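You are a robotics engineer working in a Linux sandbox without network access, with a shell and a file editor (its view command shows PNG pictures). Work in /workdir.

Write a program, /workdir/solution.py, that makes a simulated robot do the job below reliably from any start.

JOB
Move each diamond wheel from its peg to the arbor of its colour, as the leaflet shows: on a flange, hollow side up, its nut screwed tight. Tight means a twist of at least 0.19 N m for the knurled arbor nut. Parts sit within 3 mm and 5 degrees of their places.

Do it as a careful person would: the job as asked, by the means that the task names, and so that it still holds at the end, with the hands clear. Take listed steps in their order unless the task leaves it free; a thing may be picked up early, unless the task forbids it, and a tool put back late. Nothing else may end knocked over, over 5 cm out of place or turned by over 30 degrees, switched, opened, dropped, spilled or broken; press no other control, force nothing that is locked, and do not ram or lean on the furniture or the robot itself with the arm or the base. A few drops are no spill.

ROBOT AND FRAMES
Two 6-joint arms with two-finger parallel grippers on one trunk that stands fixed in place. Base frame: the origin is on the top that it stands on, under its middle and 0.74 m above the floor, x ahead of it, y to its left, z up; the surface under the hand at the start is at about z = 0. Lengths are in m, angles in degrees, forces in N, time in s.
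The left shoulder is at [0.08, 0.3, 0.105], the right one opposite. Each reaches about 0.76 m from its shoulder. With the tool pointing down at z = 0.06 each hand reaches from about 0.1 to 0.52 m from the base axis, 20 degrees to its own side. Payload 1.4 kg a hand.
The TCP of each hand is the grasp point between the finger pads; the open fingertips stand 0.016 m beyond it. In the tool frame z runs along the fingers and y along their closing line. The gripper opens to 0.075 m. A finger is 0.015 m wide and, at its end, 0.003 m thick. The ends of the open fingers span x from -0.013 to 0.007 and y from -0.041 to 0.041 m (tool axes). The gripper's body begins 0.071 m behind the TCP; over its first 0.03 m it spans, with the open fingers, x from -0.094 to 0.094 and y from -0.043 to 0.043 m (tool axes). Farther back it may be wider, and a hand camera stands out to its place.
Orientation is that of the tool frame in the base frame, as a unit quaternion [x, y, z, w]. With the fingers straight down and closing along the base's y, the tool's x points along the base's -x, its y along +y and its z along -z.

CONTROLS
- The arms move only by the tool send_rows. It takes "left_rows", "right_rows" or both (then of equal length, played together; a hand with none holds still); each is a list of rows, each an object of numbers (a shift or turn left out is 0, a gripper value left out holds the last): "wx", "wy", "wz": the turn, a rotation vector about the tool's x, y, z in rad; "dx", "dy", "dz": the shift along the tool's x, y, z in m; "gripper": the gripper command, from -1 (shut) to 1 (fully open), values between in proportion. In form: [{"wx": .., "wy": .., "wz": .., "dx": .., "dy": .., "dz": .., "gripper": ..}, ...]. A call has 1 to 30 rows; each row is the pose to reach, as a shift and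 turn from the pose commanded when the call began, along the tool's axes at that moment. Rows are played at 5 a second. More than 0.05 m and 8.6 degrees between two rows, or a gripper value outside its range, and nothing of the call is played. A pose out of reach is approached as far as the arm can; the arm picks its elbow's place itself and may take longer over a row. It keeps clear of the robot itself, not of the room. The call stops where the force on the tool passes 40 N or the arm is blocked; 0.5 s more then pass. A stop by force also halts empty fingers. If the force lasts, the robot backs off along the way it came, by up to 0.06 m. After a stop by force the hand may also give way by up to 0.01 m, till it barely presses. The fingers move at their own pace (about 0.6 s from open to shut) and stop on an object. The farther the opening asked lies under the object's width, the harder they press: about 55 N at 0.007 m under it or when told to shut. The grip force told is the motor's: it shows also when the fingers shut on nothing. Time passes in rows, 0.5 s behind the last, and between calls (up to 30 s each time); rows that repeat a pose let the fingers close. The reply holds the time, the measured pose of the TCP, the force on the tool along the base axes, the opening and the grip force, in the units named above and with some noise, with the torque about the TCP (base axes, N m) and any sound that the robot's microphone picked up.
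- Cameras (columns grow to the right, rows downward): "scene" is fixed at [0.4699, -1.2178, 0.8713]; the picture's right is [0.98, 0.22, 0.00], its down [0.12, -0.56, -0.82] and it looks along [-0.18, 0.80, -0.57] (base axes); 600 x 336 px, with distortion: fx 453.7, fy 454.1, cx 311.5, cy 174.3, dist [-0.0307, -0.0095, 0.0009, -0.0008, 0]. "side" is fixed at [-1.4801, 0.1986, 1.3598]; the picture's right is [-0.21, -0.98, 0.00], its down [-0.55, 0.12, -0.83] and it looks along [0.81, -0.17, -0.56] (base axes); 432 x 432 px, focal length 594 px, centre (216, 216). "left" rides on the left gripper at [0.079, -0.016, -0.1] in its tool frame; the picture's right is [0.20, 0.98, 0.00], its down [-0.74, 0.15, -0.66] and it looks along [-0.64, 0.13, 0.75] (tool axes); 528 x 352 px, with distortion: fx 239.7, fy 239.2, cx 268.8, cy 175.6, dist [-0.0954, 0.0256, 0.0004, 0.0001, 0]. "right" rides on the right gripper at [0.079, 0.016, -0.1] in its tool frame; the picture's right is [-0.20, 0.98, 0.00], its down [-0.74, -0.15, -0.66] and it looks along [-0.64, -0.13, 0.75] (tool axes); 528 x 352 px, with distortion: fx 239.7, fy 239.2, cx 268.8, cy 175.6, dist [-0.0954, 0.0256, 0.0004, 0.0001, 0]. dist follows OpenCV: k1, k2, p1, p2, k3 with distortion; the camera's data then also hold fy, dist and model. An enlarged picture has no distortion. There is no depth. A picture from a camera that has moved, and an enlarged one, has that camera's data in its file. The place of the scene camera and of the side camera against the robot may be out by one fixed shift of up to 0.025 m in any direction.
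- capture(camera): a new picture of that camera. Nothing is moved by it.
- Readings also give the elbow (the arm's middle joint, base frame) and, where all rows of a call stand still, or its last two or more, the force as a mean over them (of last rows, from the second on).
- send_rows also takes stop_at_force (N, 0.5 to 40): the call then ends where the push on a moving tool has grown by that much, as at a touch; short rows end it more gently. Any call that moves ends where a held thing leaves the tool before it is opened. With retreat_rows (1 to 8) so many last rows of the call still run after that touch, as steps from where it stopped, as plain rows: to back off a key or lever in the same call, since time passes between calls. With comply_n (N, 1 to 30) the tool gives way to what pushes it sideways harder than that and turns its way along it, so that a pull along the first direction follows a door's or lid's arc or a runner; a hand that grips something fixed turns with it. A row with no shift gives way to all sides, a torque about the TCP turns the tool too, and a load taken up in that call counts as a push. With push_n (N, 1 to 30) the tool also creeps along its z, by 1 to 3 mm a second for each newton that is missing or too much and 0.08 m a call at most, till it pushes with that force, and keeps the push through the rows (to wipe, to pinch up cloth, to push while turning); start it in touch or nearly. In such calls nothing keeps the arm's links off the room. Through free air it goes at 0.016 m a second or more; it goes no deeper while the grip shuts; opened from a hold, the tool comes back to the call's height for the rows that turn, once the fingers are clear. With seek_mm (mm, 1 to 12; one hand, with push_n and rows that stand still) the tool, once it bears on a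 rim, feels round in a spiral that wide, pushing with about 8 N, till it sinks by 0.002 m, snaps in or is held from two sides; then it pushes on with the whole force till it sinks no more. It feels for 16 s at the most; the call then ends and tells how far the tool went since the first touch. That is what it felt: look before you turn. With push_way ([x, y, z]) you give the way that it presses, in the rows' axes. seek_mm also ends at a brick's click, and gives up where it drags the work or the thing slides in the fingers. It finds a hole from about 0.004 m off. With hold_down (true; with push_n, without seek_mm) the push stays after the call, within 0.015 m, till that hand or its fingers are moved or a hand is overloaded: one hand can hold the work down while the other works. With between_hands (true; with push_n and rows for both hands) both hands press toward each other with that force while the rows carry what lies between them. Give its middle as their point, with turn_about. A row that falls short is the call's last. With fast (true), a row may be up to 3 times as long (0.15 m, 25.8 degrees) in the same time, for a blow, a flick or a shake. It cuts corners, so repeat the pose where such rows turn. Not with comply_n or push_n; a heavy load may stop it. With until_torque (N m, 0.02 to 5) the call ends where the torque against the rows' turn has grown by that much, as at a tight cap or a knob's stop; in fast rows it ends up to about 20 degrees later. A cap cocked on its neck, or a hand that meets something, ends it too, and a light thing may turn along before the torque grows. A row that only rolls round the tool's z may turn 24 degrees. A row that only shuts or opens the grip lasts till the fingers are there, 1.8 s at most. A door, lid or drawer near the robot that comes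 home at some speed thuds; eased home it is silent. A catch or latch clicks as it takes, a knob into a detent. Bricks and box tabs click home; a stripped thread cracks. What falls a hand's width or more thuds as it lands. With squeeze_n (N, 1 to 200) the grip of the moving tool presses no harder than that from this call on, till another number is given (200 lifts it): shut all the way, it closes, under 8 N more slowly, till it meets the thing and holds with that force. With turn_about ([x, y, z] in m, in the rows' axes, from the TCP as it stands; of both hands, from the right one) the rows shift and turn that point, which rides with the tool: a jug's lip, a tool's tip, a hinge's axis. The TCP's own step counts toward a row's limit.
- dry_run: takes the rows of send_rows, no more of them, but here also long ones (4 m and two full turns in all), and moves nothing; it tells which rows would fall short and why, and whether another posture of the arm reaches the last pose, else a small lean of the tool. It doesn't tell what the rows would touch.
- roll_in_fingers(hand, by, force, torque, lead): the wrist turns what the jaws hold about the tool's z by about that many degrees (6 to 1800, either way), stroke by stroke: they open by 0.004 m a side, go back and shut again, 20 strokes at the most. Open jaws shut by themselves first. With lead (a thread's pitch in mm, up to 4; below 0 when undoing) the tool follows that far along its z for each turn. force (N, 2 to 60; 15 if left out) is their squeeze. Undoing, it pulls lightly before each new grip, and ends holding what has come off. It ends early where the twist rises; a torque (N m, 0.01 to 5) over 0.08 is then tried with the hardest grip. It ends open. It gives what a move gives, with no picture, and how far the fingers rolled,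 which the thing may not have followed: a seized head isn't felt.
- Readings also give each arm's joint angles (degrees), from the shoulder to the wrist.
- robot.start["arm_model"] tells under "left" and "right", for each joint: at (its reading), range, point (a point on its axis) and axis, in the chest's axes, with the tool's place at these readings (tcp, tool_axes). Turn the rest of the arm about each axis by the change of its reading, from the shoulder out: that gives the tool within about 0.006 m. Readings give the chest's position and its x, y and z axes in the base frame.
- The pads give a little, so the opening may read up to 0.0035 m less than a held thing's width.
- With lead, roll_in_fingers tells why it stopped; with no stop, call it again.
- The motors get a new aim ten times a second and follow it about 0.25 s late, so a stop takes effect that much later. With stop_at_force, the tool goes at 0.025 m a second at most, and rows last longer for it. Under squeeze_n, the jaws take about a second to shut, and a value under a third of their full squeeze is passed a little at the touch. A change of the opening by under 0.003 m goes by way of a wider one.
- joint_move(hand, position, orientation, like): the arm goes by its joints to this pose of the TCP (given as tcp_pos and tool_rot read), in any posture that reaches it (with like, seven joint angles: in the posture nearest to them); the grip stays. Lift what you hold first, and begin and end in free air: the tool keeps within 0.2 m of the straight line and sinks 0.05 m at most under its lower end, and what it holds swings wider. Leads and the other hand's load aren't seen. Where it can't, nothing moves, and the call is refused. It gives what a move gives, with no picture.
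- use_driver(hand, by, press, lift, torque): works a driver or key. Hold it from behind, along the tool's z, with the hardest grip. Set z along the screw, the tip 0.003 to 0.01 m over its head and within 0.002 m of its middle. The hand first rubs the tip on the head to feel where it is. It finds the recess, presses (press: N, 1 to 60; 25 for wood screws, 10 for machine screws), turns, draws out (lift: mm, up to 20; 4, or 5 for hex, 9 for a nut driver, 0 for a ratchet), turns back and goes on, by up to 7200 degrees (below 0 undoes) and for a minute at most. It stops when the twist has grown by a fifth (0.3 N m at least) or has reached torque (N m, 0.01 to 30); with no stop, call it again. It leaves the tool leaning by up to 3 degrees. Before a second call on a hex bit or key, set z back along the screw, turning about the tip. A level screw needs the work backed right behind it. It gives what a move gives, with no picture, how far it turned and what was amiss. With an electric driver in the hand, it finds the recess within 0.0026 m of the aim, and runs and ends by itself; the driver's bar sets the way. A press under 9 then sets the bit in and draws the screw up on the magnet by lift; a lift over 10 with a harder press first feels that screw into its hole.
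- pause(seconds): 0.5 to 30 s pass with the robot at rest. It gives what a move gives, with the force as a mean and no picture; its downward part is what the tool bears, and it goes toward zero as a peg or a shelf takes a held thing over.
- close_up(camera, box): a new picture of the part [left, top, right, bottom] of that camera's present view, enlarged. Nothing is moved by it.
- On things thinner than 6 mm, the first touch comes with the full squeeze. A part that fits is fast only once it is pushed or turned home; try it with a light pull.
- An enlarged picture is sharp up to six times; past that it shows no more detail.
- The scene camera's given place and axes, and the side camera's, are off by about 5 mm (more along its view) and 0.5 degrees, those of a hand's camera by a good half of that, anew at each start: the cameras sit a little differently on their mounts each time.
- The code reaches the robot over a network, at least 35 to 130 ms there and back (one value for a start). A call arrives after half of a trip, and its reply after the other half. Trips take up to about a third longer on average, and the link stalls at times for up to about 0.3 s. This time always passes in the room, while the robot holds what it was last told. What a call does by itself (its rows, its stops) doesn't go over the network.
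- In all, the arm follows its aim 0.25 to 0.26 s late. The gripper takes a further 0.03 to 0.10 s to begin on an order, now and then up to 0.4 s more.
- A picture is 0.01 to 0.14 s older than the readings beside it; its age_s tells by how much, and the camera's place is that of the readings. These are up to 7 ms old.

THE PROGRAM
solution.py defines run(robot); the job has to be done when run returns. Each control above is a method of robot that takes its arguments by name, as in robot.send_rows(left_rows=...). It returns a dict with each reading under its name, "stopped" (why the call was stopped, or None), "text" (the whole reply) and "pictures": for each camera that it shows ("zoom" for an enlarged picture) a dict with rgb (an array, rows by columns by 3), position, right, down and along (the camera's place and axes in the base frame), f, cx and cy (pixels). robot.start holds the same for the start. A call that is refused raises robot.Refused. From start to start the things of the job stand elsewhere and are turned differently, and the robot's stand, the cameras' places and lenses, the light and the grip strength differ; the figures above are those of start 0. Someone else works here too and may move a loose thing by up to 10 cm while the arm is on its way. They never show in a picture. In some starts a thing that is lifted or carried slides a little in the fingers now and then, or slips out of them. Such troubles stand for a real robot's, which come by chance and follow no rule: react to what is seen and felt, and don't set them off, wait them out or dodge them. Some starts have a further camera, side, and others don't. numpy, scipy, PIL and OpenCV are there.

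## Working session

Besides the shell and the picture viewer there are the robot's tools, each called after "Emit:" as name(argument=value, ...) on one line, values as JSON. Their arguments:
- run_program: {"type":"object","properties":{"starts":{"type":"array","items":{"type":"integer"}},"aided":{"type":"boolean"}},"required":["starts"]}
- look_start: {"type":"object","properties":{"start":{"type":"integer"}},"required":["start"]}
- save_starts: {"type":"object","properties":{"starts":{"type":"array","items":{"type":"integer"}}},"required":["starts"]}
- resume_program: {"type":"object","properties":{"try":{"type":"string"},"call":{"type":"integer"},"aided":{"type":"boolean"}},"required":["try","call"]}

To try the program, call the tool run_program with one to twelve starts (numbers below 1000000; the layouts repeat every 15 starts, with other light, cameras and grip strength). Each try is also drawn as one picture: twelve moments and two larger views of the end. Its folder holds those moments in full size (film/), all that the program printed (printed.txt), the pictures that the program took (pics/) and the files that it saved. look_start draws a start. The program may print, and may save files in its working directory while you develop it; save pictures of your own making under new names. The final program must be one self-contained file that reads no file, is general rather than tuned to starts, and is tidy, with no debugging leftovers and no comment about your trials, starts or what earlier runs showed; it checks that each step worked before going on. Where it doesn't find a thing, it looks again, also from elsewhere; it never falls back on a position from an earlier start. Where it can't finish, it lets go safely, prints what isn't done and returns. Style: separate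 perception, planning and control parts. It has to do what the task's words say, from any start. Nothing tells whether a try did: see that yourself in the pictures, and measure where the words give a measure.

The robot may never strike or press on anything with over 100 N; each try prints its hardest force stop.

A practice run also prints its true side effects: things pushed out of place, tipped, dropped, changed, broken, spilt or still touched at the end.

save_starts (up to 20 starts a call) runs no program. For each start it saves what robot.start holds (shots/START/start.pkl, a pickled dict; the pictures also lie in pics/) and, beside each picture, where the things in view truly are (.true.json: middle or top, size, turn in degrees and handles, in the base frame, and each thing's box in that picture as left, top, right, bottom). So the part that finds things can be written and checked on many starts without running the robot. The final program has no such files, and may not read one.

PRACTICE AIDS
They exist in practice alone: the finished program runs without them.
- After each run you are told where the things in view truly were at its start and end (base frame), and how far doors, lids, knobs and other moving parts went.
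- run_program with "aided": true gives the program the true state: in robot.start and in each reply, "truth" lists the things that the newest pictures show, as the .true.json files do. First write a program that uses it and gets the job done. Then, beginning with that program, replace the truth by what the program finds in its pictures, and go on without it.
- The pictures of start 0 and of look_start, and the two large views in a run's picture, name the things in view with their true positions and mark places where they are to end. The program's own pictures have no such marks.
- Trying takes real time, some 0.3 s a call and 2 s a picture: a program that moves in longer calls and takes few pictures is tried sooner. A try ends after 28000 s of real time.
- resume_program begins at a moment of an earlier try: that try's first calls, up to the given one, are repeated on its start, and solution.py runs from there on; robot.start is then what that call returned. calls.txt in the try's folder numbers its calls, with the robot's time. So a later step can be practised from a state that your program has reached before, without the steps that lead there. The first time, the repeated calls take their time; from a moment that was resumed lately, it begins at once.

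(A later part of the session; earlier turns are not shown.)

```bash
cd /workdir && cat src/80_job.py
```

```text
# ----------------------------------------------------------------- control: the skills

DRAG_PRESS = 2                       # N
TURNING_SQUEEZE = 25                 # N: the pads slip on the knurl before the thread takes harm
PROOF_TWIST = 0.55                   # N m as read: the 0.19 asked for, the wrist's friction and a margin


def upright_at(arm, point, wanted=UP):
    """The tool's pose that puts the held part's foot at a point, with its axis as wanted."""
    part = arm.tool @ arm.load[1]
    part = nudge(part, np.r_[np.cross(part[:3, 2], wanted), point - part[:3, 3]])
    return part @ inverse(arm.load[1])


class Skills:
    """What one hand does with a part: take it, put it down, set it on an arbor, screw it tight."""

    def __init__(self, room, eyes, arm):
        self.room, self.eyes, self.arm = room, eyes, arm

    def approach(self, reach):
        """Travel to the posture from which the hand is to come down."""
        arm = self.arm
        arm.travel_to(reach.joints, onward=[arm.model.joints_for(reach.place @ inverse(reach.grip.hold))])
        if abs(arm.joints - reach.joints).max() > 2.8 * DEG:
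            arm.mover.shunned.append(reach.joints)
            raise Setback(f"a joint of the {arm.name} arm fell short")

    def move(self, part, transfer):
        """Move a part as planned, if it still lies as the plan has it."""
        if not self.reach_for(part, transfer.pick):
            return
        if transfer.pick.grip.width:
            self.take(part, transfer.pick)
            self.put(transfer.goal)
        else:
            self.drag(part, transfer.goal)

    def reach_for(self, part, pick):
        """Bring the fingers down to a part, after a last look at it. Tells whether it was found in place."""
        arm = self.arm
        arm.set_jaws(pick.opening)
        self.approach(pick)
        missing = len(self.room.missing)
        if not self.eyes.measure(arm, part):
            arm.mover.shunned.append(pick.joints)                    # it may be hidden from here
        if len(self.room.missing) > missing or part.seat in self.room.arbors:
            return False
        turn, moved = np.cross(pick.place[:3, 2], part.pose[:3, 2]), part.at - pick.place[:3, 3]
        tool = nudge(pick.place, np.r_[turn, moved]) @ inverse(pick.grip.hold)
        if length(moved) > 6 * MM or length(turn) > 6 * DEG:
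            return False
        pads = np.array((0, 0, 0.01))
        arm.trim(pads, carry(tool, pads) + pick.way * PICK_RISE, 2.5 * MM, 12 * MM)
        arm.mover.shunned.append(arm.model.joints_for(tool))         # should this fail, try another way next
        arm.slide_to(shift(*pick.way * 2.5 * MM) @ tool)
        arm.trim(pads, carry(tool, pads), 1.2 * MM, 1.3 * MM)
        if length(carry(arm.tool, pads) - carry(tool, pads)) > 5 * MM:
            arm.rise(PICK_RISE, pick.way)
            raise Setback(f"the fingers did not get to the {part}")
        return True

    def take(self, part, pick):
        """Close the fingers on a part and lift it clear."""
        arm = self.arm
        arm.set_jaws(0, squeeze_n=200)
        if abs(arm.opening - pick.grip.width) > 4 * MM:
            arm.set_jaws(pick.opening)
            self.room.lose(part)
            arm.rise(PICK_RISE, pick.way)
            raise Setback(f"the fingers did not close on the {part}")
        arm.mover.shunned.clear()
        hold = inverse(arm.tool) @ part.pose
        squaring = np.cross(hold[:3, 2], hold[:3, 2] * (1, 0, 1))    # the jaws square the part and centre it
        hold = nudge(hold, np.r_[squaring, 0, pick.grip.hold[1, 3] - hold[1, 3], 0])
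        post = self.room.post_in(part)
        part.held, part.seat, arm.load, arm.grip = True, None, (part, hold), pick.grip
        arm.rise(max(PICK_RISE, post.shape.height + HOVER - part.at[2] if post else 0))

    def drag(self, part, goal):
        """Press the fingertips on a part and pull it over the bench."""
        arm, pull = self.arm, goal.pose[:3, 3] - part.at
        shares = np.maximum(np.arange(-10, 20), 0) / 11              # first bear on it; the soft wrist trails
        line = arm.model.joints_for(pose(at=shares[:, None] * pull) @ arm.tool)
        arm.play(line + arm.command - arm.joints, push_n=DRAG_PRESS, push_way=(-arm.tool[2, :3]).tolist())
        arm.in_step = False
        self.room.place(part, goal.pose)
        arm.rise(goal.rise)
        if not self.eyes.measure(arm, part) or length(goal.pose[:3, 3] - part.at) > 0.7 * length(pull):
            raise Setback(f"the {part} did not come along")
        arm.mover.shunned.clear()

    def see_load(self, goal):
        part = self.arm.load[0]
        if not self.arm.holds():
            raise Setback(f"the {part} slipped out of the fingers")
        focus = [ball_round(goal.arbor.at + UP * 0.02, 0.04)] if goal.arbor else []
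        if not self.eyes.measure_load(self.arm, focus) and goal.arbor:
            raise Setback(f"the {part} does not show clearly in the fingers")

    def put(self, goal):
        """Carry the held part to a goal, let it go there and see that it stays."""
        arm, part = self.arm, self.arm.load[0]
        for _ in range(3):
            hold = arm.load[1]
            ways = reaches(arm.mover, arm.grip._replace(hold=hold), goal.pose, goal.rise, spare=0)
            if not ways:
                raise Setback(f"the {part} cannot be put down as it is held")
            self.approach(ways[0])
            self.see_load(goal)
            if length(gap(hold, arm.load[1]) * (0.05, 0.05, 0.05, 1, 1, 1)) < 8 * MM:
                break
        if goal.arbor:
            self.thread_on(goal)
        self.lower(goal)
        arm.set_jaws(ways[0].opening)
        arm.load = None
        self.room.place(part, goal.pose)
        if part.kind != "nut" or not goal.arbor:
            arm.rise(goal.rise, ways[0].way)
        if not self.eyes.measure(arm, part) or part.seat is not goal.arbor:
            raise Setback(f"the {part} did not come to rest as it should")

    def thread_on(self, goal):
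        """Bring the held part's bore over the stud and down until the stud is inside."""
        arm, top = self.arm, goal.arbor.at + UP * STUD_TOP
        for aside in np.vstack([0 * UP, circle(4) * 1.3 * MM]) @ arm.tool[:3, :3].T * (1, 1, 0):
            arm.slide_to(upright_at(arm, top + UP * 8 * MM))
            self.see_load(goal)
            mouth = arm.load[1][:3, 3]
            sinking = arm.swings(mouth)[1]
            arm.trim(mouth, top + aside + sinking * 4.5 * MM / sinking[2], 0.6 * MM, 2 * MM)
            pressed = arm.raised((top - carry(arm.tool, mouth))[2] - 9 * MM)
            arm.follow([pressed], 3 * MM, free=False)
            for radius in (2 * MM, 5 * MM, 0):
                if carry(arm.tool, mouth)[2] < top[2] - 5 * MM:
                    return
                if radius:
                    rocking = circle(8)[:, :2] * radius / length(arm.swings(mouth)[3:5]) @ np.eye(6)[3:5]
                    arm.follow([pressed, *(pressed + rocking), pressed], radius * 0.5, free=False)
            arm.rise(HOVER)
        raise Setback(f"the {arm.load[0]} did not go over the stud")

    def lower(self, goal):
        """Let the held part down until it is on its seat, or all but."""
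        arm, foot = self.arm, goal.pose[:3, 3]
        for press in (0, 2 * MM, 4 * MM):
            arm.slide_to(upright_at(arm, foot - UP * press, goal.pose[:3, 2]), free=False)
            if (arm.tool @ arm.load[1])[2, 3] < foot[2] + 1.5 * MM:
                break

    def screw(self, nut):
        """Run a nut down its thread stroke by stroke, until it is on the wheel and stands the twist."""
        arm, arbor = self.arm, nut.seat
        ways = plan_stroke(arm.mover, nut, arbor)
        if len(ways) < 6:
            raise Setback("the hand has no room to turn the nut")
        hold, middle = ways[0].grip.hold, len(ways) // 2
        opening = ways[0].grip.width + 18 * MM
        tools = np.array([way.place for way in ways]) @ inverse(hold)

        def postures(height):
            return arm.model.joints_for(shift(z=height - SEATS["nut"]) @ tools)

        def take_hold(index, height, squeeze):
            stroke = postures(height + MM)
            here = np.argmin(abs(stroke[:, 5] - arm.joints[5]))
            arm.follow(stroke[np.linspace(here, index, abs(here - index) + 1).round().astype(int)], 0.033)
            arm.trim(hold[:3, 3], arbor.at + UP * (height + MM), 1.8 * MM, 2.5 * MM)
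            arm.set_jaws(0, squeeze_n=squeeze)
            if abs(arm.opening - ways[0].grip.width) > 4 * MM:
                arm.set_jaws(opening)
                raise Setback("the fingers did not close on the nut")

        if length(arm.tool[:3, 3] - carry(nut.pose, UP * 0.04)) > 0.012:
            above = reaches(arm.mover, ways[0].grip, nut.pose, PICK_RISE, [nut])
            if not above:
                raise Setback("the hand has no room above the nut")
            arm.travel_to(above[0].joints, opening)
            arm.slide_to(above[0].place @ inverse(hold))
        arm.set_jaws(opening)
        height = np.clip(nut.at[2], SEATS["nut"], THREAD_TOP)
        advance = THREAD_LEAD * (len(ways) - 1) / 48
        for _ in range(int(10 * MM / advance)):
            take_hold(0, height, TURNING_SQUEEZE)
            height = max(height - advance, SEATS["nut"])
            arm.follow(postures(height - 1.5 * MM), 0.033, free=False)
            resisted = -arm.twist > 0.2
            arm.set_jaws(opening)
            if resisted:
                take_hold(middle - 1, height, 200)
                twist = self.test_twist(arbor)
                arm.set_jaws(opening)
                if twist > PROOF_TWIST:
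                    break
        else:
            twist = 0
        arm.rise(PICK_RISE)
        self.room.place(nut, shift(z=height) @ arbor.pose)
        highest = SEATS["nut"] + (4 * MM if height < SEATS["nut"] + MM else 2.5 * MM)
        if not self.eyes.measure(arm, nut) or nut.seat is not arbor or nut.at[2] > highest:
            raise Setback("the nut did not come down on the wheel")
        if twist <= PROOF_TWIST:
            raise Setback("the nut did not get tight")
        nut.tight = True

    def test_twist(self, arbor):
        """Turn the held nut a little farther. Gives the twist that it stood."""
        arm = self.arm
        tool, offset = arm.tool, arm.command - arm.joints
        for turn in np.arange(4, 21, 2) * DEG:
            turned = arbor.pose @ hinge(2, -turn) @ inverse(arbor.pose) @ tool
            arm.play([arm.model.joints_for(turned) + offset] * 3)
            if -arm.twist > PROOF_TWIST:
                break
        return -arm.twist


# -------------------------------------------------------------------- control: the job

def first_look(pictures):
    """The room as some pictures show it, or None where the station does not show in them."""
    views = {name: View(picture) for name, picture in pictures.items()}
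    cameras = {name: camera_pose(picture) for name, picture in pictures.items()}
    plate = find_plate(views.values(), cameras.values())
    if plate is None:
        return None
    room = Room(inverse(plate))
    shots = {name: Shot([view], inverse(plate) @ cameras[name], spread((3 if name in FEET else 1) * DEG, 19 * MM))
             for name, view in views.items()}
    for arbor, colour in zip(room.arbors, colour_order(shots.values(), 0, 15 * MM)):
        arbor.colour = colour
    for peg, colour in zip(room.pegs, colour_order(shots.values(), PEG_ROW, 38 * MM)):
        room.missing.append(Body("wheel", WHEEL, None, colour))
        room.place(room.missing[0], shift(z=PEG_SEAT) @ peg.pose)
    room.missing = [Body(kind, SHAPES[kind], None) for kind in ("nut", "flange") for _ in room.arbors]
    aligned = {}
    for name, shot in shots.items():
        camera = align_by_paint(views[name], shot.camera, shot.cov, room.bodies())
        fit = fit_scene(shot.views, camera, shot.cov, room.bodies(), 5 * MM, room.marks())
        if sum(is_seen(fit, body) for body in room.bodies() if body.colour is not None) >= 2:
            aligned[name] = Shot(shot.views, fit.camera, fit.camera_cov)
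    near = [shot for name, shot in aligned.items() if name != "side"]
    leaflet = find_leaflet(near, room.leaflet.pose, (0.13, 0.056, 8 * DEG))
    if leaflet is None:
        return None
    plates = np.array([cameras[name] @ inverse(shot.camera) for name, shot in aligned.items()])
    row = np.array([0.1 if name in FEET else 1 for name in aligned]) @ plates[:, :3, 0]
    room.trunk.pose = inverse(hinge(2, np.arctan2(row[1], row[0]), plates[:, :3, 3].mean(0) * (1, 1, 0)))
    room.leaflet.pose = leaflet
    room.cameras = {name: shot[1:] for name, shot in aligned.items() if name not in FEET}
    return room


class Job:
    """The whole job: look round, then flanges, wheels and nuts, each step tried again if it fails."""

    def __init__(self, robot, room):
        self.robot, self.room = robot, room
        self.arms = sorted((Arm(robot, name, room) for name in FEET), key=lambda arm: length(arm.model.foot[:2, 3]))
        self.eyes = Eyes(robot, room, self.arms)
        self.random = np.random.default_rng(0)
        self.working, self.awake = None, []
        self.setbacks = Counter()    # for each part, and for each kind when nothing could be done
        self.given_up = set()        # parts that a whole survey did not find

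    def use(self, arm):
        """Make an arm the working one: the other goes to rest, and this one gets to know itself."""
        other = next(each for each in self.arms if each is not arm)
        if self.working is not arm:
            other.mover.other_arm = arm.balls()
            other.travel_to(other.mover.rest_posture())
            arm.mover.other_arm = other.balls()
            other.mover.other_arm = arm.mover.balls(arm.mover.rest_posture(), arm.mover.hand_balls(FULL_OPENING))
            self.working = arm
        if arm not in self.awake:
            self.wake(arm)
        return Skills(self.room, self.eyes, arm)

    def wake(self, arm):
        """Look at the station and at the fingers from several postures, to learn the arm's errors."""
        marks = np.array([post.at + UP * 0.075 for post in self.room.arbors + self.room.pegs])
        views = fingers = 0
        for turn in range(10):
            arm.travel_to(arm.mover.viewpoint(marks, np.ones(len(marks)), self.random), (0.045, 0.025, 0.06)[turn % 3])
            known = len(arm.model.sightings)
            shot = self.eyes.look(arm)
            if len(arm.model.sightings) > known:
                views += 1
                self.eyes.review(shot)
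                self.eyes.search(arm.name, shot)
            fingers += fingers < 3 and self.eyes.study_fingers(arm)
            if views >= 4 and (fingers >= 3 or turn >= 6):
                self.awake.append(arm)
                trunk = self.room.trunk
                as_read = trunk.pose @ FEET[arm.name] @ link_poses(MIDDLE_POSTURE)[-1]
                trunk.pose = shift(*gap(as_read, arm.model.tool(MIDDLE_POSTURE))[3:5]) @ trunk.pose
                return
        raise Setback(f"the {arm.name} hand's camera does not see the station")

    def survey(self, enough, from_here=True):
        """Look over the bench, from one place after another, until enough has been found."""
        room, arm = self.room, self.use(self.working or self.arms[0]).arm
        cells = level_grid((-0.48, -0.3), (0.44, 0.38), 0.02, 0.03).reshape(-1, 3)
        cells = cells[room.space(cells) > 0]
        weights = sum(np.exp(-(length(cells - (0, 0.05, 0)) / 0.45) ** 2) if part.pose is None
                      else 0.1 + 10 * np.exp(-(length((cells - part.at)[:, :2]) / 0.11) ** 2) for part in room.missing)
        for turn in range(0 if from_here else 1, 17):
            for name in room.cameras if turn % 4 == 3 and not enough() else ():
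                self.eyes.overlook(name)
            if enough():
                return
            if turn in (9, 13):
                arm = self.use(next(each for each in self.arms if each is not arm)).arm
            if turn:
                arm.travel_to(arm.mover.viewpoint(cells, weights, self.random))
            shot = self.eyes.look(arm)
            self.eyes.search(arm.name, shot)
            if turn:
                weights[well_shown(shot.camera, cells) & room.in_sight(cells, shot.camera[:3, 3])] *= 0.1

    def choices(self, kind):
        """Pairs of a loose part and an arbor that is ready for it, the most promising first."""
        room, foot = self.room, self.arms[0].model.foot[:3, 3]
        pairs = [(part, arbor) for part in room.all_of(kind) for arbor in self.awaiting(kind)
                 if part.seat not in room.arbors and part.colour in (None, arbor.colour) and not room.on(arbor, kind)]

        def rank(pair):
            part, arbor = pair
            in_the_way = any(length((part.middle - each.at)[:2]) < 0.08 for each in room.arbors)
            return self.setbacks[part] - 3 * in_the_way, length(part.at - foot), -length(arbor.at - foot)

        return sorted(pairs, key=rank)

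    def step(self, kind):
        """One piece of work towards having that kind of part on every arbor."""
        room = self.room
        for nut in room.all_of("nut") if kind == "nut" else ():
            if nut.seat in room.arbors and not nut.tight and self.setbacks[nut] < 8:
                self.setbacks[nut] += 1
                return self.use(self.arms[0]).screw(nut)
        if set(room.missing) - self.given_up:
            self.survey(lambda: not set(room.missing) - self.given_up, from_here=not self.setbacks[kind])
            self.given_up = set(room.missing)
        for part, arbor in self.choices(kind):
            transfer = plan_transfer(room, self.arms, part, arbor)
            if transfer and transfer.arm not in self.awake:
                return self.use(transfer.arm)
            if transfer:
                skills = self.use(transfer.arm)
                self.setbacks[part] += 1
                skills.move(part, transfer)
                self.setbacks[part] -= 1
                return None
        self.start_afresh(kind)
        raise Setback(f"no {kind} can be brought to its arbor")

    def start_afresh(self, kind):
        """Forget what has failed, and where the loose parts of a kind lie."""
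        self.setbacks[kind] += 1
        self.given_up = set()
        for arm in self.arms:
            arm.mover.shunned.clear()
        for part in self.room.all_of(kind):
            if not part.seat:
                self.room.lose(part)

    def recover(self):
        """After a setback: get the hand clear, and put down what it still holds."""
        arm = self.working
        if arm is None:
            return
        arm.track_load()
        if arm.load and not arm.holds():
            self.room.lose(arm.load[0])
            arm.load = None
        if not arm.load and arm.opening < 5 * MM:
            arm.set_jaws(0.02)
        low = arm.mover.height(arm.joints, arm.mover.hand_balls(arm.opening, arm.load))
        if low < STUD_TOP + 5 * MM:
            off_trunk = (arm.tool[:3, 3] - self.room.trunk.at) * (1, 1, 0)
            arm.rise(STUD_TOP + HOVER - low, UP + 0.35 * unit(off_trunk) * (length(off_trunk) < 0.09))
        if arm.load:
            Skills(self.room, self.eyes, arm).put(plan_put_down(self.room, arm))

    def let_go(self):
        """Where nothing else helps: set the held part down on what is under it."""
        arm = self.working
        if arm and arm.load:
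            way = arm.model.joints_for(pose(at=-UP * np.arange(0, 0.3, 2 * MM)[:, None]) @ arm.tool)
            centres, radii = arm.mover.balls(way, arm.mover.hand_balls(arm.opening, arm.load))
            room = np.minimum(self.room.distance(centres), centres[..., 2]) - radii
            free = (room.min(1) > 2 * MM) & (joint_room(way) > -DEG)
            if free[0]:
                with contextlib.suppress(Setback):
                    arm.follow(way[np.cumprod(free) > 0], 0.009, free=False)
            arm.set_jaws(arm.grip.opening)
            self.room.lose(arm.load[0])
            arm.load = None
        self.recover()

    def undone(self, kind):
        return [arbor for arbor in self.room.arbors
                if not self.room.on(arbor, kind) or (kind == "nut" and not self.room.on(arbor, kind).tight)]

    def awaiting(self, kind):
        """The arbors on which that kind of part is the next thing to do."""
        below = list(SHAPES)[:list(SHAPES).index(kind)]
        return [arbor for arbor in self.undone(kind) if all(self.room.on(arbor, lower) for lower in below)]

    def attempt(self, action, *arguments):
        """Do something; if it fails, be it by a fit or a plan that has no solution, get the hand free again."""
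        for measure in (lambda: action(*arguments), self.recover, self.recover, self.recover, self.let_go):
            try:
                measure()
                return
            except (Setback, self.robot.Refused, ValueError, IndexError) as trouble:
                print(f"Setback: {trouble}.")

    def work(self):
        for name in self.room.cameras:
            self.attempt(self.eyes.overlook, name)
        self.attempt(self.survey, lambda: not self.room.missing)
        for kind in SHAPES:
            for _ in range(45):
                if not self.awaiting(kind) or self.setbacks[kind] > 4:
                    break
                self.attempt(self.step, kind)
        for arm in self.awake:
            self.attempt(arm.travel_to, arm.mover.rest_posture())
        for kind in SHAPES:
            for arbor in self.undone(kind):
                print(f"Not done: the {kind} of the {arbor}.")


def look_round(robot):
    """The room: from the first pictures or, failing that, from new ones with the hands raised and turned."""
    room = first_look(robot.start["pictures"])
    for roll in (0, 50, -50, 100, -100):
        if room is not None:
            break
        for hand in FEET:
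            swing = solve_joints(inverse(FEET[hand]) @ tool_reading(robot.start, hand))[0]
            with contextlib.suppress(robot.Refused):
                move_joints(robot, hand, np.r_[swing, np.array((-20, 85, 82, 0, roll)) * DEG])
        room = first_look({name: robot.capture(camera=name)["pictures"][name] for name in robot.start["pictures"]})
    return room


def run(robot):
    room = look_round(robot)
    if room is None:
        print("Not done: the arbors and the leaflet were not found, so nothing was mounted.")
    else:
        Job(robot, room).work()
```

```bash
cd /workdir && cat src/70_arm.py; cat br lg; sed -n 1,3p runs/035_start137/calls.txt | cut -c1-400
```

```text
# ------------------------------------------------------------------- control: the arms

FELL_SHORT = "out of reach"


def move_joints(robot, hand, joints):
    """Command a posture outright."""
    tool = FEET[hand] @ link_poses(joints)[-1]
    angles = joints / DEG * ((-1, 1, 1, 1, -1, -1) if hand == "left" else 1) + (0, 0, 0, 0, 90, 0)
    return robot.joint_move(hand=hand, position=tool[:3, 3].tolist(), like=np.insert(angles, 2, 0).tolist(),
                            orientation=Rotation.from_matrix(tool[:3, :3]).as_quat().tolist())


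class Arm:
    """One arm: its readings, and moves that allow for the friction in its joints."""

    # About how far each motor's command leads its joint while it turns down, and up.
    LEAD = np.array([(-0.6, -1.55, -1.2, -1.15, -1.1, -0.8), (0.55, 1.1, 0.75, 1.5, 1.05, 0.85)]) * DEG

    def __init__(self, robot, name, room):
        self.robot, self.name = robot, name
        mount = inverse(tool_reading(robot.start, name)) @ camera_pose(robot.start["pictures"][name])
        self.model = Calibration(room.trunk.pose @ FEET[name], mount)
        self.mover = Mover(room, name, self.model)
        self.lead = self.LEAD
        self.load = None             # the held part and its pose in the tool's frame
        self.grip = None             # the grip with which it was taken
        self.sense = np.zeros(6)
        self.read(robot.pause(seconds=0.5))
        self.command, self.in_step = self.reading, False

    def read(self, reply):
        self.reading = solve_joints(inverse(FEET[self.name]) @ tool_reading(reply, self.name))
        self.opening = reply[f"{self.name}_gripper_width"]
        self.twist = np.dot(reply[f"{self.name}_moment"], tool_reading(reply, self.name)[:3, 2])
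        return reply

    @property
    def joints(self):
        return self.model.joints(self.reading, self.sense)

    @property
    def tool(self):
        return self.model.tool(self.joints)

    def balls(self):
        return self.mover.balls(self.joints, self.mover.hand_balls(self.opening))

    def holds(self):
        return self.opening > self.grip.width / 2

    def track_load(self):
        if self.load:
            self.load[0].pose = self.tool @ self.load[1]

    def relax(self):
        """After a stop, command the posture that the arm is in, so that rows have a known start."""
        if not self.in_step:
            self.command = np.clip(self.reading, JOINT_LOW, JOINT_HIGH)
            with contextlib.suppress(self.robot.Refused):
                self.in_step = not self.read(move_joints(self.robot, self.name, self.command))["stopped"]
            if not self.in_step:
                self.command = self.reading

    def rows(self, commands, **grip):
        moves = gap(np.eye(4), inverse(link_poses(self.command)[-1]) @ link_poses(commands)[-1])
        rows = [dict(zip(("wx", "wy", "wz", "dx", "dy", "dz"), move), **grip) for move in moves.tolist()]
        return {f"{self.name}_rows": rows}

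    def play(self, commands, opening=None, **options):
        """Send the motors through commanded postures. Gives why the arm stopped early, or None."""
        self.relax()
        commands = np.vstack([self.command, np.clip(commands, JOINT_LOW - (0, 0, 2 * DEG, 0, 0, 0), JOINT_HIGH)])
        tools = link_poses(commands)[-1]
        steps = gap(tools[:-1], tools[1:])
        pieces = 1 + np.maximum(length(steps[:, :3]) / (8 * DEG), length(steps[:, 3:]) / 0.045).astype(int)
        commands = np.vstack([np.linspace(a, b, n + 1)[1:] for a, b, n in zip(commands, commands[1:], pieces)])
        grip = {} if opening is None else {"gripper": float(np.clip(2 * opening / FULL_OPENING - 1, -1, 1))}
        for batch in np.array_split(commands, -(-len(commands) // 30)):
            reply = self.read(self.robot.send_rows(**self.rows(batch, **grip), **options))
            self.command = batch[-1]
            if reply["stopped"] or FELL_SHORT in reply["text"]:
                self.in_step = False
                return reply["stopped"] or FELL_SHORT
        return None

    def rehearse(self, corners):
        """Ask the robot whether a way keeps clear of its body. Where it does not is shunned."""
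        self.relax()
        path = spaced([self.command, *corners], 2 * DEG)
        path = path[travel(path, self.command) > 0.02]
        if not len(path):
            return True
        path = path[np.linspace(0, len(path) - 1, min(len(path), 30)).astype(int)]
        short = re.search(r"row (\d+): the arm would meet", self.robot.dry_run(**self.rows(path))["text"])
        if short:
            self.mover.shunned.append(path[int(short[1]) - 1])
        return not short

    def paced(self, corners, stride):
        """Postures for rows along a chain of corners, gently started and ended."""
        path = spaced([self.joints, *corners], 0.5 * DEG)
        tools = self.model.tool(path)
        steps = gap(tools[:-1], tools[1:])
        covered = np.r_[0, np.cumsum(np.maximum(length(steps[:, 3:]), 0.25 * length(steps[:, :3])) + 1e-9)]
        ramp = np.arange(1, 4 + int(covered[-1] / stride))
        pace = np.cumsum(np.minimum(np.minimum(ramp / 2, ramp[::-1] / 4), 1))
        return np.stack([np.interp(covered[-1] * pace / pace[-1], covered, joint) for joint in path.T], -1)

    def follow(self, corners, stride, opening=None, free=True):
        """Go through postures, each joint led by what its friction takes, and come to rest.

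        Where the move is free of contact, what it misses by corrects the leads.
        """
        resting = self.lead.mean(0)
        joints, sense, commands = self.joints, np.zeros(6), []
        for wanted in self.paced(corners, stride):
            turning = abs(wanted - joints) > 0.08 * DEG
            sense, joints = np.where(turning, np.sign(wanted - joints), sense), np.where(turning, wanted, joints)
            commands.append(joints + np.choose(sense.astype(int) + 1, (self.lead[0], resting, self.lead[1])))
        before = self.reading
        stopped = self.play(commands + commands[-1:] * 3 + [joints + resting], opening)
        self.sense = np.where((sense != 0) & (abs(self.reading - before) > 0.15 * DEG), sense, self.sense)
        if stopped == FELL_SHORT:
            if abs(joints - self.joints).max() < 2 * DEG:
                return
            self.mover.shunned.append(self.joints)
        if stopped:
            raise Setback(f"the {self.name} arm was stopped: {stopped}")
        if free:
            miss = np.clip(joints - self.joints, -0.8 * DEG, 0.8 * DEG)
            miss *= np.where(abs(self.reading - before) < DEG, 1, 0.6)
            self.lead = np.clip(self.lead + [sense < 0, sense > 0] * miss, self.LEAD - 1.2 * DEG, self.LEAD + 1.2 * DEG)

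    def travel_to(self, joints, opening=None, onward=()):
        """Go to a posture by a free way, if the robot will also go onward from there as given."""
        hand = self.mover.hand_balls(max(self.opening, opening or 0), self.load)
        for _ in range(5):
            route = self.mover.route(self.joints, joints, hand)
            if route is not None and self.rehearse([*route[1:], *onward]):
                return self.follow(route[1:], 0.02 if self.load else 0.035, opening)
            if route is None or travel(np.array([joints, *onward]), self.mover.shunned[-1]).min() < 0.03:
                break
        self.mover.shunned.append(joints)
        raise Setback(f"the {self.name} arm finds no free way")

    def slide_to(self, tool, free=True):
        """Take the tool along a straight line."""
        line = nudge(self.tool, np.linspace(0, 1, 9)[1:, None] * gap(self.tool, tool))
        joints = self.model.joints_for(line)
        if joint_room(joints[-1]) < -3 * DEG:
            raise Setback(f"the {self.name} arm cannot reach")
        self.follow(joints, 0.009, free=free)

    def rise(self, height, way=UP):
        """Lift the tool along a straight line or, at the end of the arm's reach, by the shoulder."""
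        above = shift(*height * way) @ self.tool
        if joint_room(self.model.joints_for(above)) > -DEG:
            self.slide_to(above, free=False)
        else:
            self.follow([self.raised(height)], 0.009, free=False)

    def raised(self, height):
        """The posture with the tool higher by that much, through the shoulder alone."""
        return self.joints + np.eye(6)[1] * height / min(self.swings(0 * UP)[1, 2], -0.1)

    def swings(self, point):
        """How a point of the tool's frame moves with each joint."""
        return (self.model.tool(self.joints + 1e-4 * np.eye(6)) - self.tool)[:, :3] @ np.r_[point, 1] / 1e-4

    def trim(self, point, target, across, along):
        """Bring a point of the tool's frame to a target: across by the wrist, up or down by the shoulder."""
        used, stalls, nearest = [1, 3, 4], 0, np.inf
        for _ in range(8):
            swings, before, miss = self.swings(point)[used], self.reading, target - carry(self.tool, point)
            turns, nearest = np.linalg.solve(swings.T, miss), min(nearest, length(miss))
            turns *= abs(turns) * length(swings) > (along, across, across)
            turns[1:] *= turns[0] * swings[0, 2] < 3 * MM            # when too low, up first
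            if not turns.any() or stalls > 2 or length(miss) > nearest + 5 * MM:
                break
            self.follow([self.joints + np.clip(turns, -3 * DEG, 3 * DEG) @ np.eye(6)[used]], 0.005)
            stalls = (stalls + 1) * (abs(self.reading - before).max() < 0.2 * DEG)

    def set_jaws(self, opening, **options):
        self.play([self.command] * (5 if options else 2), opening, **options)
#!/bin/bash
# br RUN FROM TO : brief
W=${W:-170} /workdir/lg $1 $2 $3 "trim|look|route| mv |STEP|SEARCH|==|examined|leaflet|jaws [1-9]${4:+|$4}" | sed -E 's/ t[0-9]+ / /; s/moved \[[^]]*\]//; s/[()]//g; s/ yaw [-0-9.]+//; s/ [0-9.]+s$//; s/Setback: //; s/stopped in row.*the held/held/; s/([0-9])\.([], ])/\1\2/g; s/seat None //; s/  +/ /g; s/true-seen/ts/'
#!/bin/bash
# lg RUN FROM TO [exclude-regex]
awk -v a=$2 -v b=$3 '{n=substr($2,2)+0} n>=a && n<=b' /workdir/runs/$1/log.txt | grep -Ev "${4:-XXXX}" | cut -c7-${W:-190}
1 6.5 s pause
2 7.6 s pause
3 7.7 s capture
```

```bash
cd /workdir && ls runs/035_start137/pics | grep png | wc -l; ls runs/035_start137/pics | grep png | tr '\n' ' ' | cut -c1-2500; echo; awk '{printf "%s:%s:%s ", $1,$2,substr($4,1,4)}' runs/035_start137/calls.txt | tr ' ' '\n' | awk -F: '$2>420 && $2<660' | tr '\n' ' '; cat dev/pics.py
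```

```text
154
000_left.png 000_right.png 000_scene.png 000_side.png 004_scene.png 005_zoom.png 006_zoom.png 007_zoom.png 008_zoom.png 009_zoom.png 010_zoom.png 011_zoom.png 012_zoom.png 013_zoom.png 014_zoom.png 015_zoom.png 016_zoom.png 017_zoom.png 018_zoom.png 019_zoom.png 020_zoom.png 021_zoom.png 022_zoom.png 023_zoom.png 024_zoom.png 025_zoom.png 026_zoom.png 028_zoom.png 029_side.png 030_zoom.png 031_zoom.png 032_zoom.png 033_zoom.png 034_zoom.png 035_zoom.png 036_zoom.png 037_zoom.png 038_zoom.png 039_zoom.png 040_zoom.png 041_zoom.png 042_zoom.png 043_zoom.png 044_zoom.png 045_zoom.png 046_zoom.png 055_right.png 056_right.png 058_zoom.png 061_right.png 062_right.png 063_zoom.png 067_right.png 068_right.png 069_zoom.png 072_right.png 077_right.png 078_zoom.png 088_right.png 089_zoom.png 091_right.png 092_zoom.png 099_right.png 100_zoom.png 105_right.png 106_zoom.png 122_right.png 123_zoom.png 125_right.png 126_zoom.png 135_right.png 136_zoom.png 147_left.png 148_left.png 149_zoom.png 152_left.png 153_left.png 154_zoom.png 158_left.png 159_left.png 160_zoom.png 165_left.png 169_left.png 170_zoom.png 179_left.png 180_zoom.png 184_left.png 185_zoom.png 195_right.png 196_zoom.png 207_right.png 208_zoom.png 211_right.png 212_zoom.png 220_right.png 221_zoom.png 225_right.png 226_zoom.png 237_right.png 238_zoom.png 241_right.png 242_zoom.png 248_right.png 249_zoom.png 254_right.png 255_zoom.png 268_right.png 269_zoom.png 271_right.png 272_zoom.png 284_right.png 285_zoom.png 290_right.png 291_zoom.png 304_right.png 305_zoom.png 307_right.png 308_zoom.png 318_right.png 319_zoom.png 323_right.png 324_zoom.png 332_right.png 333_zoom.png 335_right.png 336_zoom.png 341_right.png 342_zoom.png 393_right.png 394_zoom.png 398_right.png 399_zoom.png 408_right.png 409_zoom.png 411_right.png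 412_zoom.png 419_right.png 420_zoom.png 471_right.png 472_zoom.png 476_right.png 477_zoom.png 494_right.png 495_zoom.png 506_right.png 507_zoom.png 509_right.png 510_zoom.png 522_right.png 523_zoom.png 528_right.png 529_zoom.png 582_right.png 583_zoom.png 

287:421.1:send 288:422.9:send 289:425.6:send 290:426.7:dry_ 291:431.3:send 292:431.4:capt 293:431.5:clos 294:434.1:send 295:434.2:capt 296:434.3:clos 297:437.0:send 298:439.8:send 299:442.0:send 300:443.1:send 301:443.2:capt 302:443.3:clos 303:444.6:send 304:448.4:send 305:452.2:send 306:454.8:send 307:459.0:send 308:462.7:send 309:463.9:send 310:468.1:send 311:472.1:send 312:474.7:send 313:478.7:send 314:482.7:send 315:483.9:send 316:487.9:send 317:491.8:send 318:494.8:send 319:498.8:send 320:502.8:send 321:503.9:send 322:508.1:send 323:512.1:send 324:514.7:send 325:518.7:send 326:522.7:send 327:523.9:send 328:527.9:send 329:531.9:send 330:534.4:send 331:538.4:send 332:542.4:send 333:543.6:send 334:548.0:send 335:552.0:send 336:554.0:send 337:556.6:send 338:561.1:send 339:565.0:send 340:566.2:send 341:571.4:send 342:573.4:send 343:575.2:send 344:576.4:send 345:577.5:send 346:578.7:send 347:581.3:send 348:581.4:capt 349:581.5:clos 350:583.8:send 351:584.3:dry_ 352:587.9:send 353:588.0:capt 354:588.1:clos 355:590.9:send 356:592.9:send 357:594.9:send 358:596.6:send 359:599.2:send 360:600.3:dry_ 361:605.5:send 362:605.5:capt 363:605.7:clos 364:608.4:send 365:608.5:capt 366:608.6:clos 367:610.8:send 368:612.8:send 369:614.8:send 370:617.6:send 371:619.8:send 372:621.0:send 373:621.0:capt 374:621.1:clos 375:622.7:send 376:627.2:send 377:629.2:send 378:631.2:send 379:633.3:send 380:635.9:send 381:639.9:send 382:643.7:send 383:644.9:send 384:648.9:send 385:652.6:send 386:654.6:send 387:657.2:send from lib import *
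import json,glob
def pic(run,n):
    f=glob.glob(f'/workdir/runs/{run}/pics/{n:03}_*.png')[0]
    j=json.load(open(f[:-3]+'json'));j['rgb']=cv2.imread(f)[...,::-1];j['name']=f.split('_')[-1][:-4];return j
```

```bash
cd /workdir && awk '{printf "%s:%s:%s ", $1,$2,substr($4,1,4)}' runs/035_start137/calls.txt | tr ' ' '\n' | awk -F: '$2>750 && $2<900' | tr '\n' ' '; python - <<'P'
import cv2,numpy as np
ims=[cv2.resize(cv2.imread(f'/workdir/runs/035_start137/pics/{n}.png'),(528,352)) for n in ('471_right','476_right','494_right','506_right','509_right','522_right')]
cv2.imwrite('/tmp/m.png',np.vstack([np.hstack(ims[:3]),np.hstack(ims[3:])]))
P
```

```text
416:750.8:send 417:752.0:send 418:753.2:send 419:754.4:send 420:757.0:send 421:757.1:capt 422:757.2:clos 423:758.8:send 424:759.5:dry_ 425:765.7:send 426:765.8:capt 427:765.9:clos 428:768.9:send 429:771.5:send 430:774.6:send 431:777.1:send 432:779.5:send 433:781.5:send 434:783.9:send 435:785.9:send 436:788.5:send 437:790.7:send 438:791.5:join 439:793.7:send 440:795.0:send 441:795.5:dry_ 442:800.7:send 443:800.7:capt 444:800.9:clos 445:803.5:send 446:805.7:send 447:808.5:send 448:810.5:send 449:812.5:send 450:814.3:send 451:816.8:send 452:818.0:dry_ 453:821.8:send 454:825.6:send 455:825.7:capt 456:825.8:clos 457:828.7:send 458:828.8:capt 459:828.9:clos 460:831.8:send 461:834.0:send 462:836.0:send 463:837.9:send 464:840.5:send 465:844.3:send 466:847.9:send 467:853.7:send 468:855.9:send 469:858.3:send 470:858.4:capt 471:858.5:clos 472:861.1:send 473:863.9:send 474:866.1:send 475:867.7:send 476:867.7:capt 477:867.9:clos 478:869.4:send 479:874.8:send 480:877.0:send 481:879.0:send 482:881.6:send 483:885.6:send 484:889.6:send 485:890.7:send 486:894.8:send 487:898.7:send 
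```

View /tmp/m.png

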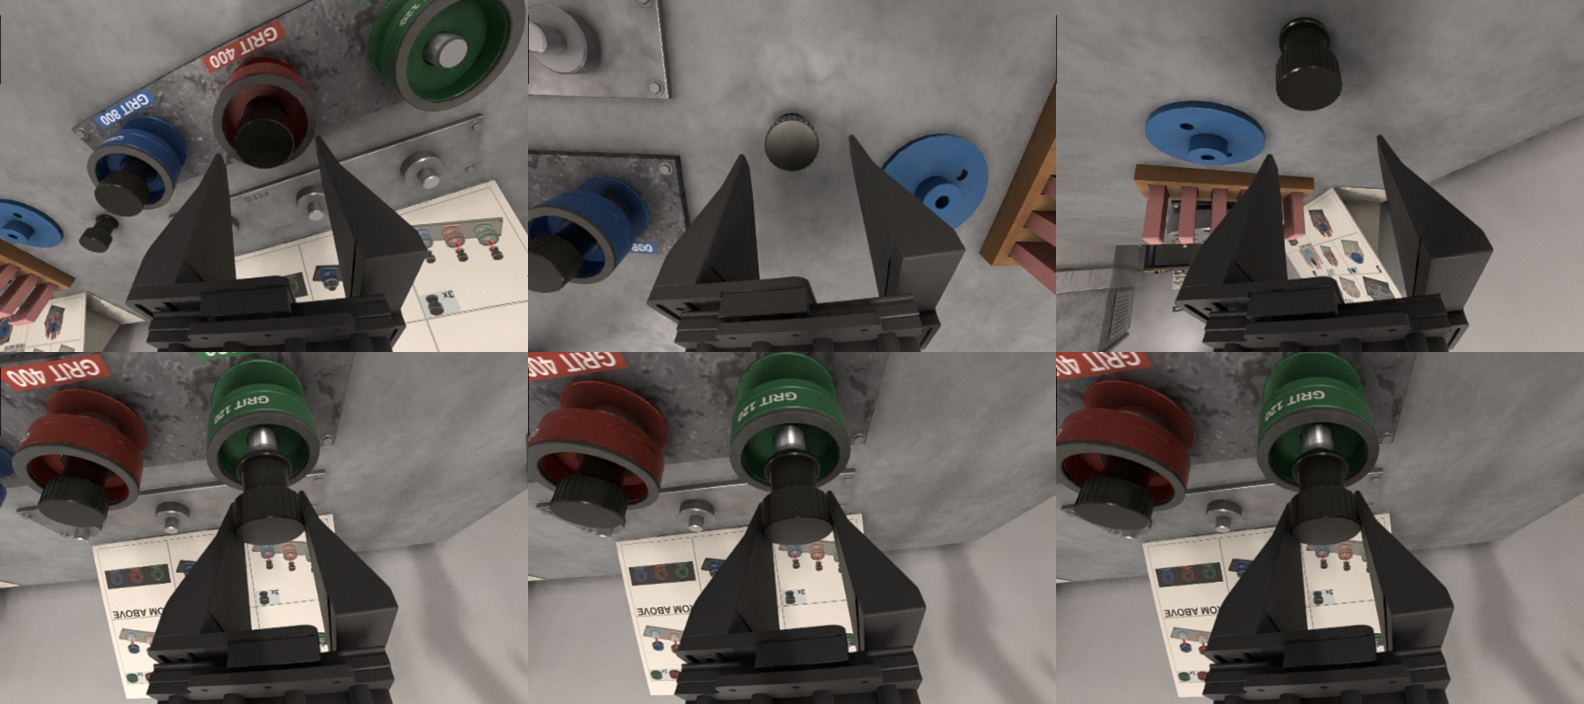

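```bash
cd /workdir && cat src/60_grips.py src/15_kinematics.py
```

```text
# --------------------------------------------------------------------- planning: grips

Grip = namedtuple("Grip", "hold width opening tilt")     # hold: the part's pose in the tool's frame
Reach = namedtuple("Reach", "cost grip place opening way joints")    # way: back from the place, per unit of height
Goal = namedtuple("Goal", "pose rise arbor")
Transfer = namedtuple("Transfer", "cost arm pick goal")
MOUNTING_TILT = 31 * DEG
RESTING_LEANS = 0, np.pi / 2, np.pi  # upright, on its side, upside down
PICK_RISE = 32 * MM
HOVER = 15 * MM                      # of a held part over a stud


def touches_of(part, tilt):
    """Where fingers at a tilt in degrees meet a part: its spot, the tool's spot, width and opening, in millimetres."""
    if part.kind == "nut":
        return [((0, 0, 35 if abs(tilt) < 110 else 30), (0, 0, 4), 38, 62)]
    if part.kind == "flange" and abs(tilt) <= 55:
        return [((0, 0, 3 + 6.2 * abs(np.sin(tilt * DEG)) + 4.8 * np.cos(tilt * DEG)), (0, 0, 10.5), 50, 75)]
    if part.kind == "wheel" and -20 <= tilt <= 50:                   # astride its wall
        rim = np.interp(tilt, (-20, 0, 25, 50), (6, 0.5, 1.5, 4.5))
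        return [((0, side * 34, 28), (-2, 0, rim), 8, 24) for side in (1, -1)]
    if part.kind == "wheel" and tilt <= -135:                        # from its back, one fingertip in the bore
        return [((0, side * 22, 0), (0, 0, 9), 27, 41) for side in (1, -1)]
    return []


def grips_of(part):
    """The ways to hold a part: across it, the least tilted first, and from face to face.

    A tilt above zero brings the camera's side of the hand down.
    """
    across = [Grip(hinge(1, (180 + tilt) * DEG, np.array(pad) * MM) @ shift(*-np.array(spot) * MM),
                   width * MM, opening * MM, tilt * DEG)
              for tilt in sorted(range(-180, 180, 5), key=abs) for spot, pad, width, opening in touches_of(part, tilt)]
    radius, height = part.shape.radius, part.shape.height
    return across + [Grip(hinge(0, np.pi / 2, (0, height / 2, radius - 3 * MM)), height, height + 0.022, np.pi / 2)]


def reaches(mover, grip, place, rise, ignore=(), spare=2 * MM):
    """The ways for the hand to come to a part at a place, best first.

    It comes straight down or, where the part leans far over, along its fingers.
    The part is round, so that any turn of it about its own axis will do.
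    """
    places = place @ hinge(2, np.arange(0, 360, 7.5) * DEG)
    tools = places @ inverse(grip.hold)
    downward = (tools[:, 2, 2] < -0.55) & (abs(tools[:, 2, 1]) < 0.45)
    if not downward.any():
        return []
    places, tools = places[downward], tools[downward]
    ways = np.where(lean(place) > 35 * DEG, tools[:, :3, 2] / tools[:, 2:3, 2], UP)
    joints = mover.model.joints_for(pose(at=np.linspace(0, rise * ways, 3, axis=1)) @ tools[:, None])
    slack = joint_room(np.array([joints, joints + mover.model.zeros])).min((0, 2))
    usable = np.flatnonzero(slack > 2.5 * DEG)
    usable = usable[~mover.hooked(joints[usable, -1], mover.hand_balls(grip.opening))]
    found = {}
    for share in (0.4, 0.65, 1):
        if not len(usable):
            break
        opening = grip.width + share * (grip.opening - grip.width)
        room = mover.clearance(joints[usable], mover.hand_balls(opening), ignore, 8 * MM).min(1)
        for i, free in zip(usable, room):
            cost = (3 * (1 + tools[i, 2, 2]) + 4 * abs(tools[i, 2, 1]) + 0.1 * joints[i, 0, 5] ** 2
                    + max(0, 1 - slack[i] / (8 * DEG)) + 2 * max(0, 1 - free / (10 * MM)) + (1 - share) ** 2 * 2)
            if free > spare and cost < found.get(i, (np.inf,))[0]:
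                found[i] = Reach(cost, grip, places[i], opening, ways[i], joints[i, -1])
        usable = usable[room > spare]
    return sorted(found.values(), key=lambda reach: reach.cost)


def best_picks(mover, part, place, new_lean, most_tilt):
    """The best few ways to take a part, each with another grip, so that the tool can give it a new lean."""
    picks = []
    for grip in grips_of(part):
        tilt = abs(abs(grip.tilt) - new_lean)
        later = 0.5 * tilt + 3 * (1 - np.cos(tilt))
        least = later + 3 * (1 - np.cos(abs(grip.tilt) - lean(place)))
        if tilt <= most_tilt and all(least < pick.cost + 0.5 for pick in picks):
            ways = reaches(mover, grip, place, PICK_RISE, [part])
            picks += [way._replace(cost=way.cost + later) for way in ways[:1]]
    return sorted(picks, key=lambda pick: pick.cost)[:6]


def arbor_goal(part, arbor):
    """Where a part is let go on an arbor, and from how far above it comes."""
    height = THREAD_TOP if part.kind == "nut" else SEATS[part.kind]
    return Goal(shift(z=height) @ arbor.pose, STUD_TOP + HOVER - height, arbor)


def plan_direct(arm, part, place, goal):
    """The best way for an arm to bring a part from a place to an arbor, or None."""
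    options = [Transfer(pick.cost + put.cost, arm, pick, goal)
               for pick in best_picks(arm.mover, part, place, 0, MOUNTING_TILT)
               for put in reaches(arm.mover, pick.grip, goal.pose, goal.rise, [part])[:1]]
    return min(options, key=lambda option: option.cost, default=None)


def free_spots(room, part, arms):
    """Free places on the bench that are handy for all those arms, the handiest first."""
    spots = level_grid((-0.42, -0.24), (0.34, 0.26), 0, 0.02).reshape(-1, 3)
    free = np.min([room.space(spots + UP * z, [part]) for z in (5 * MM, 35 * MM)], 0) - part.shape.radius
    cost = sum((length(spots - arm.model.foot[:3, 3]) - 0.3) ** 2 for arm in arms)
    cost += 0.03 * length(spots - part.at) - 0.3 * np.minimum(free, 0.06)
    chosen = []
    for i in np.argsort(cost):
        if free[i] > 0.025 and len(chosen) < 12 and all(length(spots[i] - spot) > 0.06 for spot in chosen):
            chosen.append(spots[i])
    return chosen


def stops(mover, part, grip, spots, new_lean):
    """How a grip can leave a part at some spots of the bench, leaning by that much: cost, goal and resting place.

    One that was upside down is let go just short of its side, and tips over by itself.
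    """
    def lying(spot, heading, angle):
        turn = hinge(2, heading * DEG) @ hinge(0, angle) @ shift(z=-part.shape.height / 2)
        return shift(*spot - UP * carry(turn, part.shape.skin)[:, 2].min()) @ turn

    on_side = np.sin(new_lean) > 0.1
    short = 10 * DEG * (on_side and abs(grip.tilt) > 110 * DEG)
    for spot, heading in itertools.product(spots, range(0, 360, 30 if on_side else 360)):
        goal = Goal(lying(spot, heading, new_lean + short), PICK_RISE, None)
        for way in reaches(mover, grip, goal.pose, goal.rise, [part])[:1]:
            yield way.cost, goal, lying(spot, heading, new_lean)


def plan_stopover(room, arms, part, place, goal, new_lean):
    """A move of a part from a place to one on the bench from which it can go on to a goal, or None."""
    def onward(stop):
        if new_lean:
            return plan_stopover(room, arms[:1], part, stop, goal, new_lean - np.pi / 2)
        return plan_direct(arms[0], part, stop, goal)

    picks = [(pick.cost + 1.5 * rank, arm, pick) for rank, arm in enumerate(arms)
             for pick in best_picks(arm.mover, part, place, new_lean, 56 * DEG)]
    for cost, arm, pick in sorted(picks, key=lambda option: option[0]):
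        options, spots = [], free_spots(room, part, {arm, arms[0]})
        for put_cost, stop, resting in stops(arm.mover, part, pick.grip, spots, new_lean):
            later = onward(resting)
            if later:
                options.append(Transfer(cost + put_cost + later.cost, arm, pick, stop))
            if len(options) > 5 * np.sin(new_lean):                  # on its side, the heading matters
                break
        if options:
            return min(options, key=lambda option: option.cost)
    return None


def plan_drag(room, arms, part):
    """A pull of a flange, with the shut fingers on its top, out of a corner where no grip gets at it; or None."""
    if part.kind != "flange" or lean(part.pose) > 10 * DEG:
        return None
    outs = circle(24)
    out = outs[np.argmax(sum(room.space(part.middle + far * outs, [part]) for far in (0.02, 0.04, 0.06)))]
    rim = part.at + FLANGE.radius * outs[outs @ out > 0.5]
    options, goal = [], Goal(shift(*0.035 * out) @ part.pose, PICK_RISE, None)
    for arm, tilt, inset in itertools.product(arms, np.arange(-45, 51, 5) * DEG, (4 * MM, 8 * MM)):
        touch = Grip(hinge(1, np.pi + tilt, (5 * MM * np.sign(tilt), 0, 16.5 * MM)), 0, 0, tilt)
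        spot = shift(*part.at + (FLANGE.radius - inset) * out + UP * FLANGE.height)
        for way in reaches(arm.mover, touch, spot, PICK_RISE, [part]):
            pick = way._replace(place=part.pose, grip=touch._replace(hold=touch.hold @ inverse(way.place) @ part.pose))
            hidden = ~room.in_sight(rim, (arm.model.tool(way.joints) @ arm.model.lens())[:3, 3], [part])
            options.append(Transfer(way.cost + 8 * hidden.mean() - inset / (3 * MM), arm, pick, goal))
    return min(options, key=lambda option: option.cost, default=None)


def plan_transfer(room, arms, part, arbor):
    """The next move of a part on its way to an arbor, or None. The first arm is the one that works at the arbors.

    The part goes straight there, or else to a handier place, turned as far upright as it can be.
    """
    goal = arbor_goal(part, arbor)
    transfer = plan_direct(arms[0], part, part.pose, goal)
    for new_lean in RESTING_LEANS:
        if not transfer and new_lean < lean(part.pose) + 50 * DEG:
            transfer = plan_stopover(room, arms, part, part.pose, goal, new_lean)
    return transfer or plan_direct(arms[1], part, part.pose, goal) or plan_drag(room, arms, part)


def plan_put_down(room, arm):
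    """A free place on the bench for the held part: upright, if the grip allows it."""
    part, hold = arm.load
    for new_lean in RESTING_LEANS:
        for _, stop, _ in stops(arm.mover, part, arm.grip._replace(hold=hold), free_spots(room, part, [arm]), new_lean):
            return stop
    arm.mover.shunned.clear()
    raise Setback(f"there is no place to put the {part} down")


def plan_stroke(mover, nut, arbor):
    """A grip on a seated nut, and its turns from the start of the longest stroke to its end."""
    best = []
    for grip in grips_of(nut)[:7]:
        ways = reaches(mover, grip, shift(z=SEATS["nut"]) @ arbor.pose, 8 * MM, [nut])
        ways.sort(key=lambda way: way.joints[5])
        breaks = [i for i in range(1, len(ways)) if ways[i].joints[5] - ways[i - 1].joints[5] > 12 * DEG]
        for first, last in zip([0] + breaks, breaks + [len(ways)]):
            best = max(best, ways[first:last], key=len)
        if len(best) >= 20:
            break
    spare = max(0, len(best) - 27) // 2
    return best[spare:len(best) - spare]

# ------------------------------------------------------------------------- kinematics

# Each joint's axis and its place on the link before it.
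JOINTS = ((2, (0, 0, 0)), (1, (0.02, 0, 0.105)), (1, (0, 0, 0.264)),
          (1, (-0.06, 0, 0.245)), (0, (0, 0, 0.074)), (2, (0, 0, 0)))
JOINT_LOW = np.array([-148, -88, 29, -88, -88, -118]) * DEG
JOINT_HIGH = np.array([148, 118, 175, 88, 88, 118]) * DEG
WRIST_TO_TOOL = shift(0.044, 0, 0.1663)
FEET = {"left": shift(0.06, 0.3), "right": shift(0.06, -0.3)}
MIDDLE_POSTURE = np.array([0, 25, 74, 81, 0, 0]) * DEG      # here the tool is close to where it is read
FULL_OPENING = 75 * MM


def link_poses(joints):
    """The poses of five links and of the tool in the frame of the arm's foot."""
    steps = (hinge(axis, joints[..., i], at) for i, (axis, at) in enumerate(JOINTS))
    frames = list(itertools.accumulate(steps, np.matmul))
    return frames[:5] + [frames[5] @ WRIST_TO_TOOL]


def solve_joints(tool):
    """The joints for tool poses, elbow up; out of reach, the elbow comes out below its range."""
    wrist = (tool @ inverse(WRIST_TO_TOOL))[..., :3, 3]
    swing = np.arctan2(wrist[..., 1], wrist[..., 0])
    turned = hinge(2, -swing) @ tool
    pitch = np.arctan2(turned[..., 0, 2], turned[..., 2, 2]) % (2 * np.pi)
    side = -np.arcsin(np.clip(turned[..., 1, 2], -1, 1))
    rolled = hinge(0, -side) @ hinge(1, -pitch) @ turned
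    shoulder, upper, fore, hand = (np.array(at) for _, at in JOINTS[1:5])
    out = length(wrist[..., :2]) - shoulder[0] - hand[2] * np.sin(pitch)
    up = wrist[..., 2] - shoulder[2] - hand[2] * np.cos(pitch)
    a, b = length(upper), length(fore)
    bend = np.arccos(np.clip((out ** 2 + up ** 2 - a ** 2 - b ** 2) / (2 * a * b), -1, 1))
    lift = np.arctan2(out, up) - np.arctan2(b * np.sin(bend), a + b * np.cos(bend))
    elbow = bend - np.arctan2(fore[0], fore[2])
    roll = np.arctan2(rolled[..., 1, 0], rolled[..., 0, 0])
    return np.stack([swing, lift, elbow, pitch - lift - elbow, side, roll], -1)


def joint_room(joints):
    """How far the tightest joint is from the end of its range."""
    return np.minimum(joints - JOINT_LOW, JOINT_HIGH - joints).min(-1)


def tool_reading(reply, hand):
    return pose(Rotation.from_quat(reply[f"{hand}_tool_rot"]).as_rotvec(), reply[f"{hand}_tcp_pos"])
```

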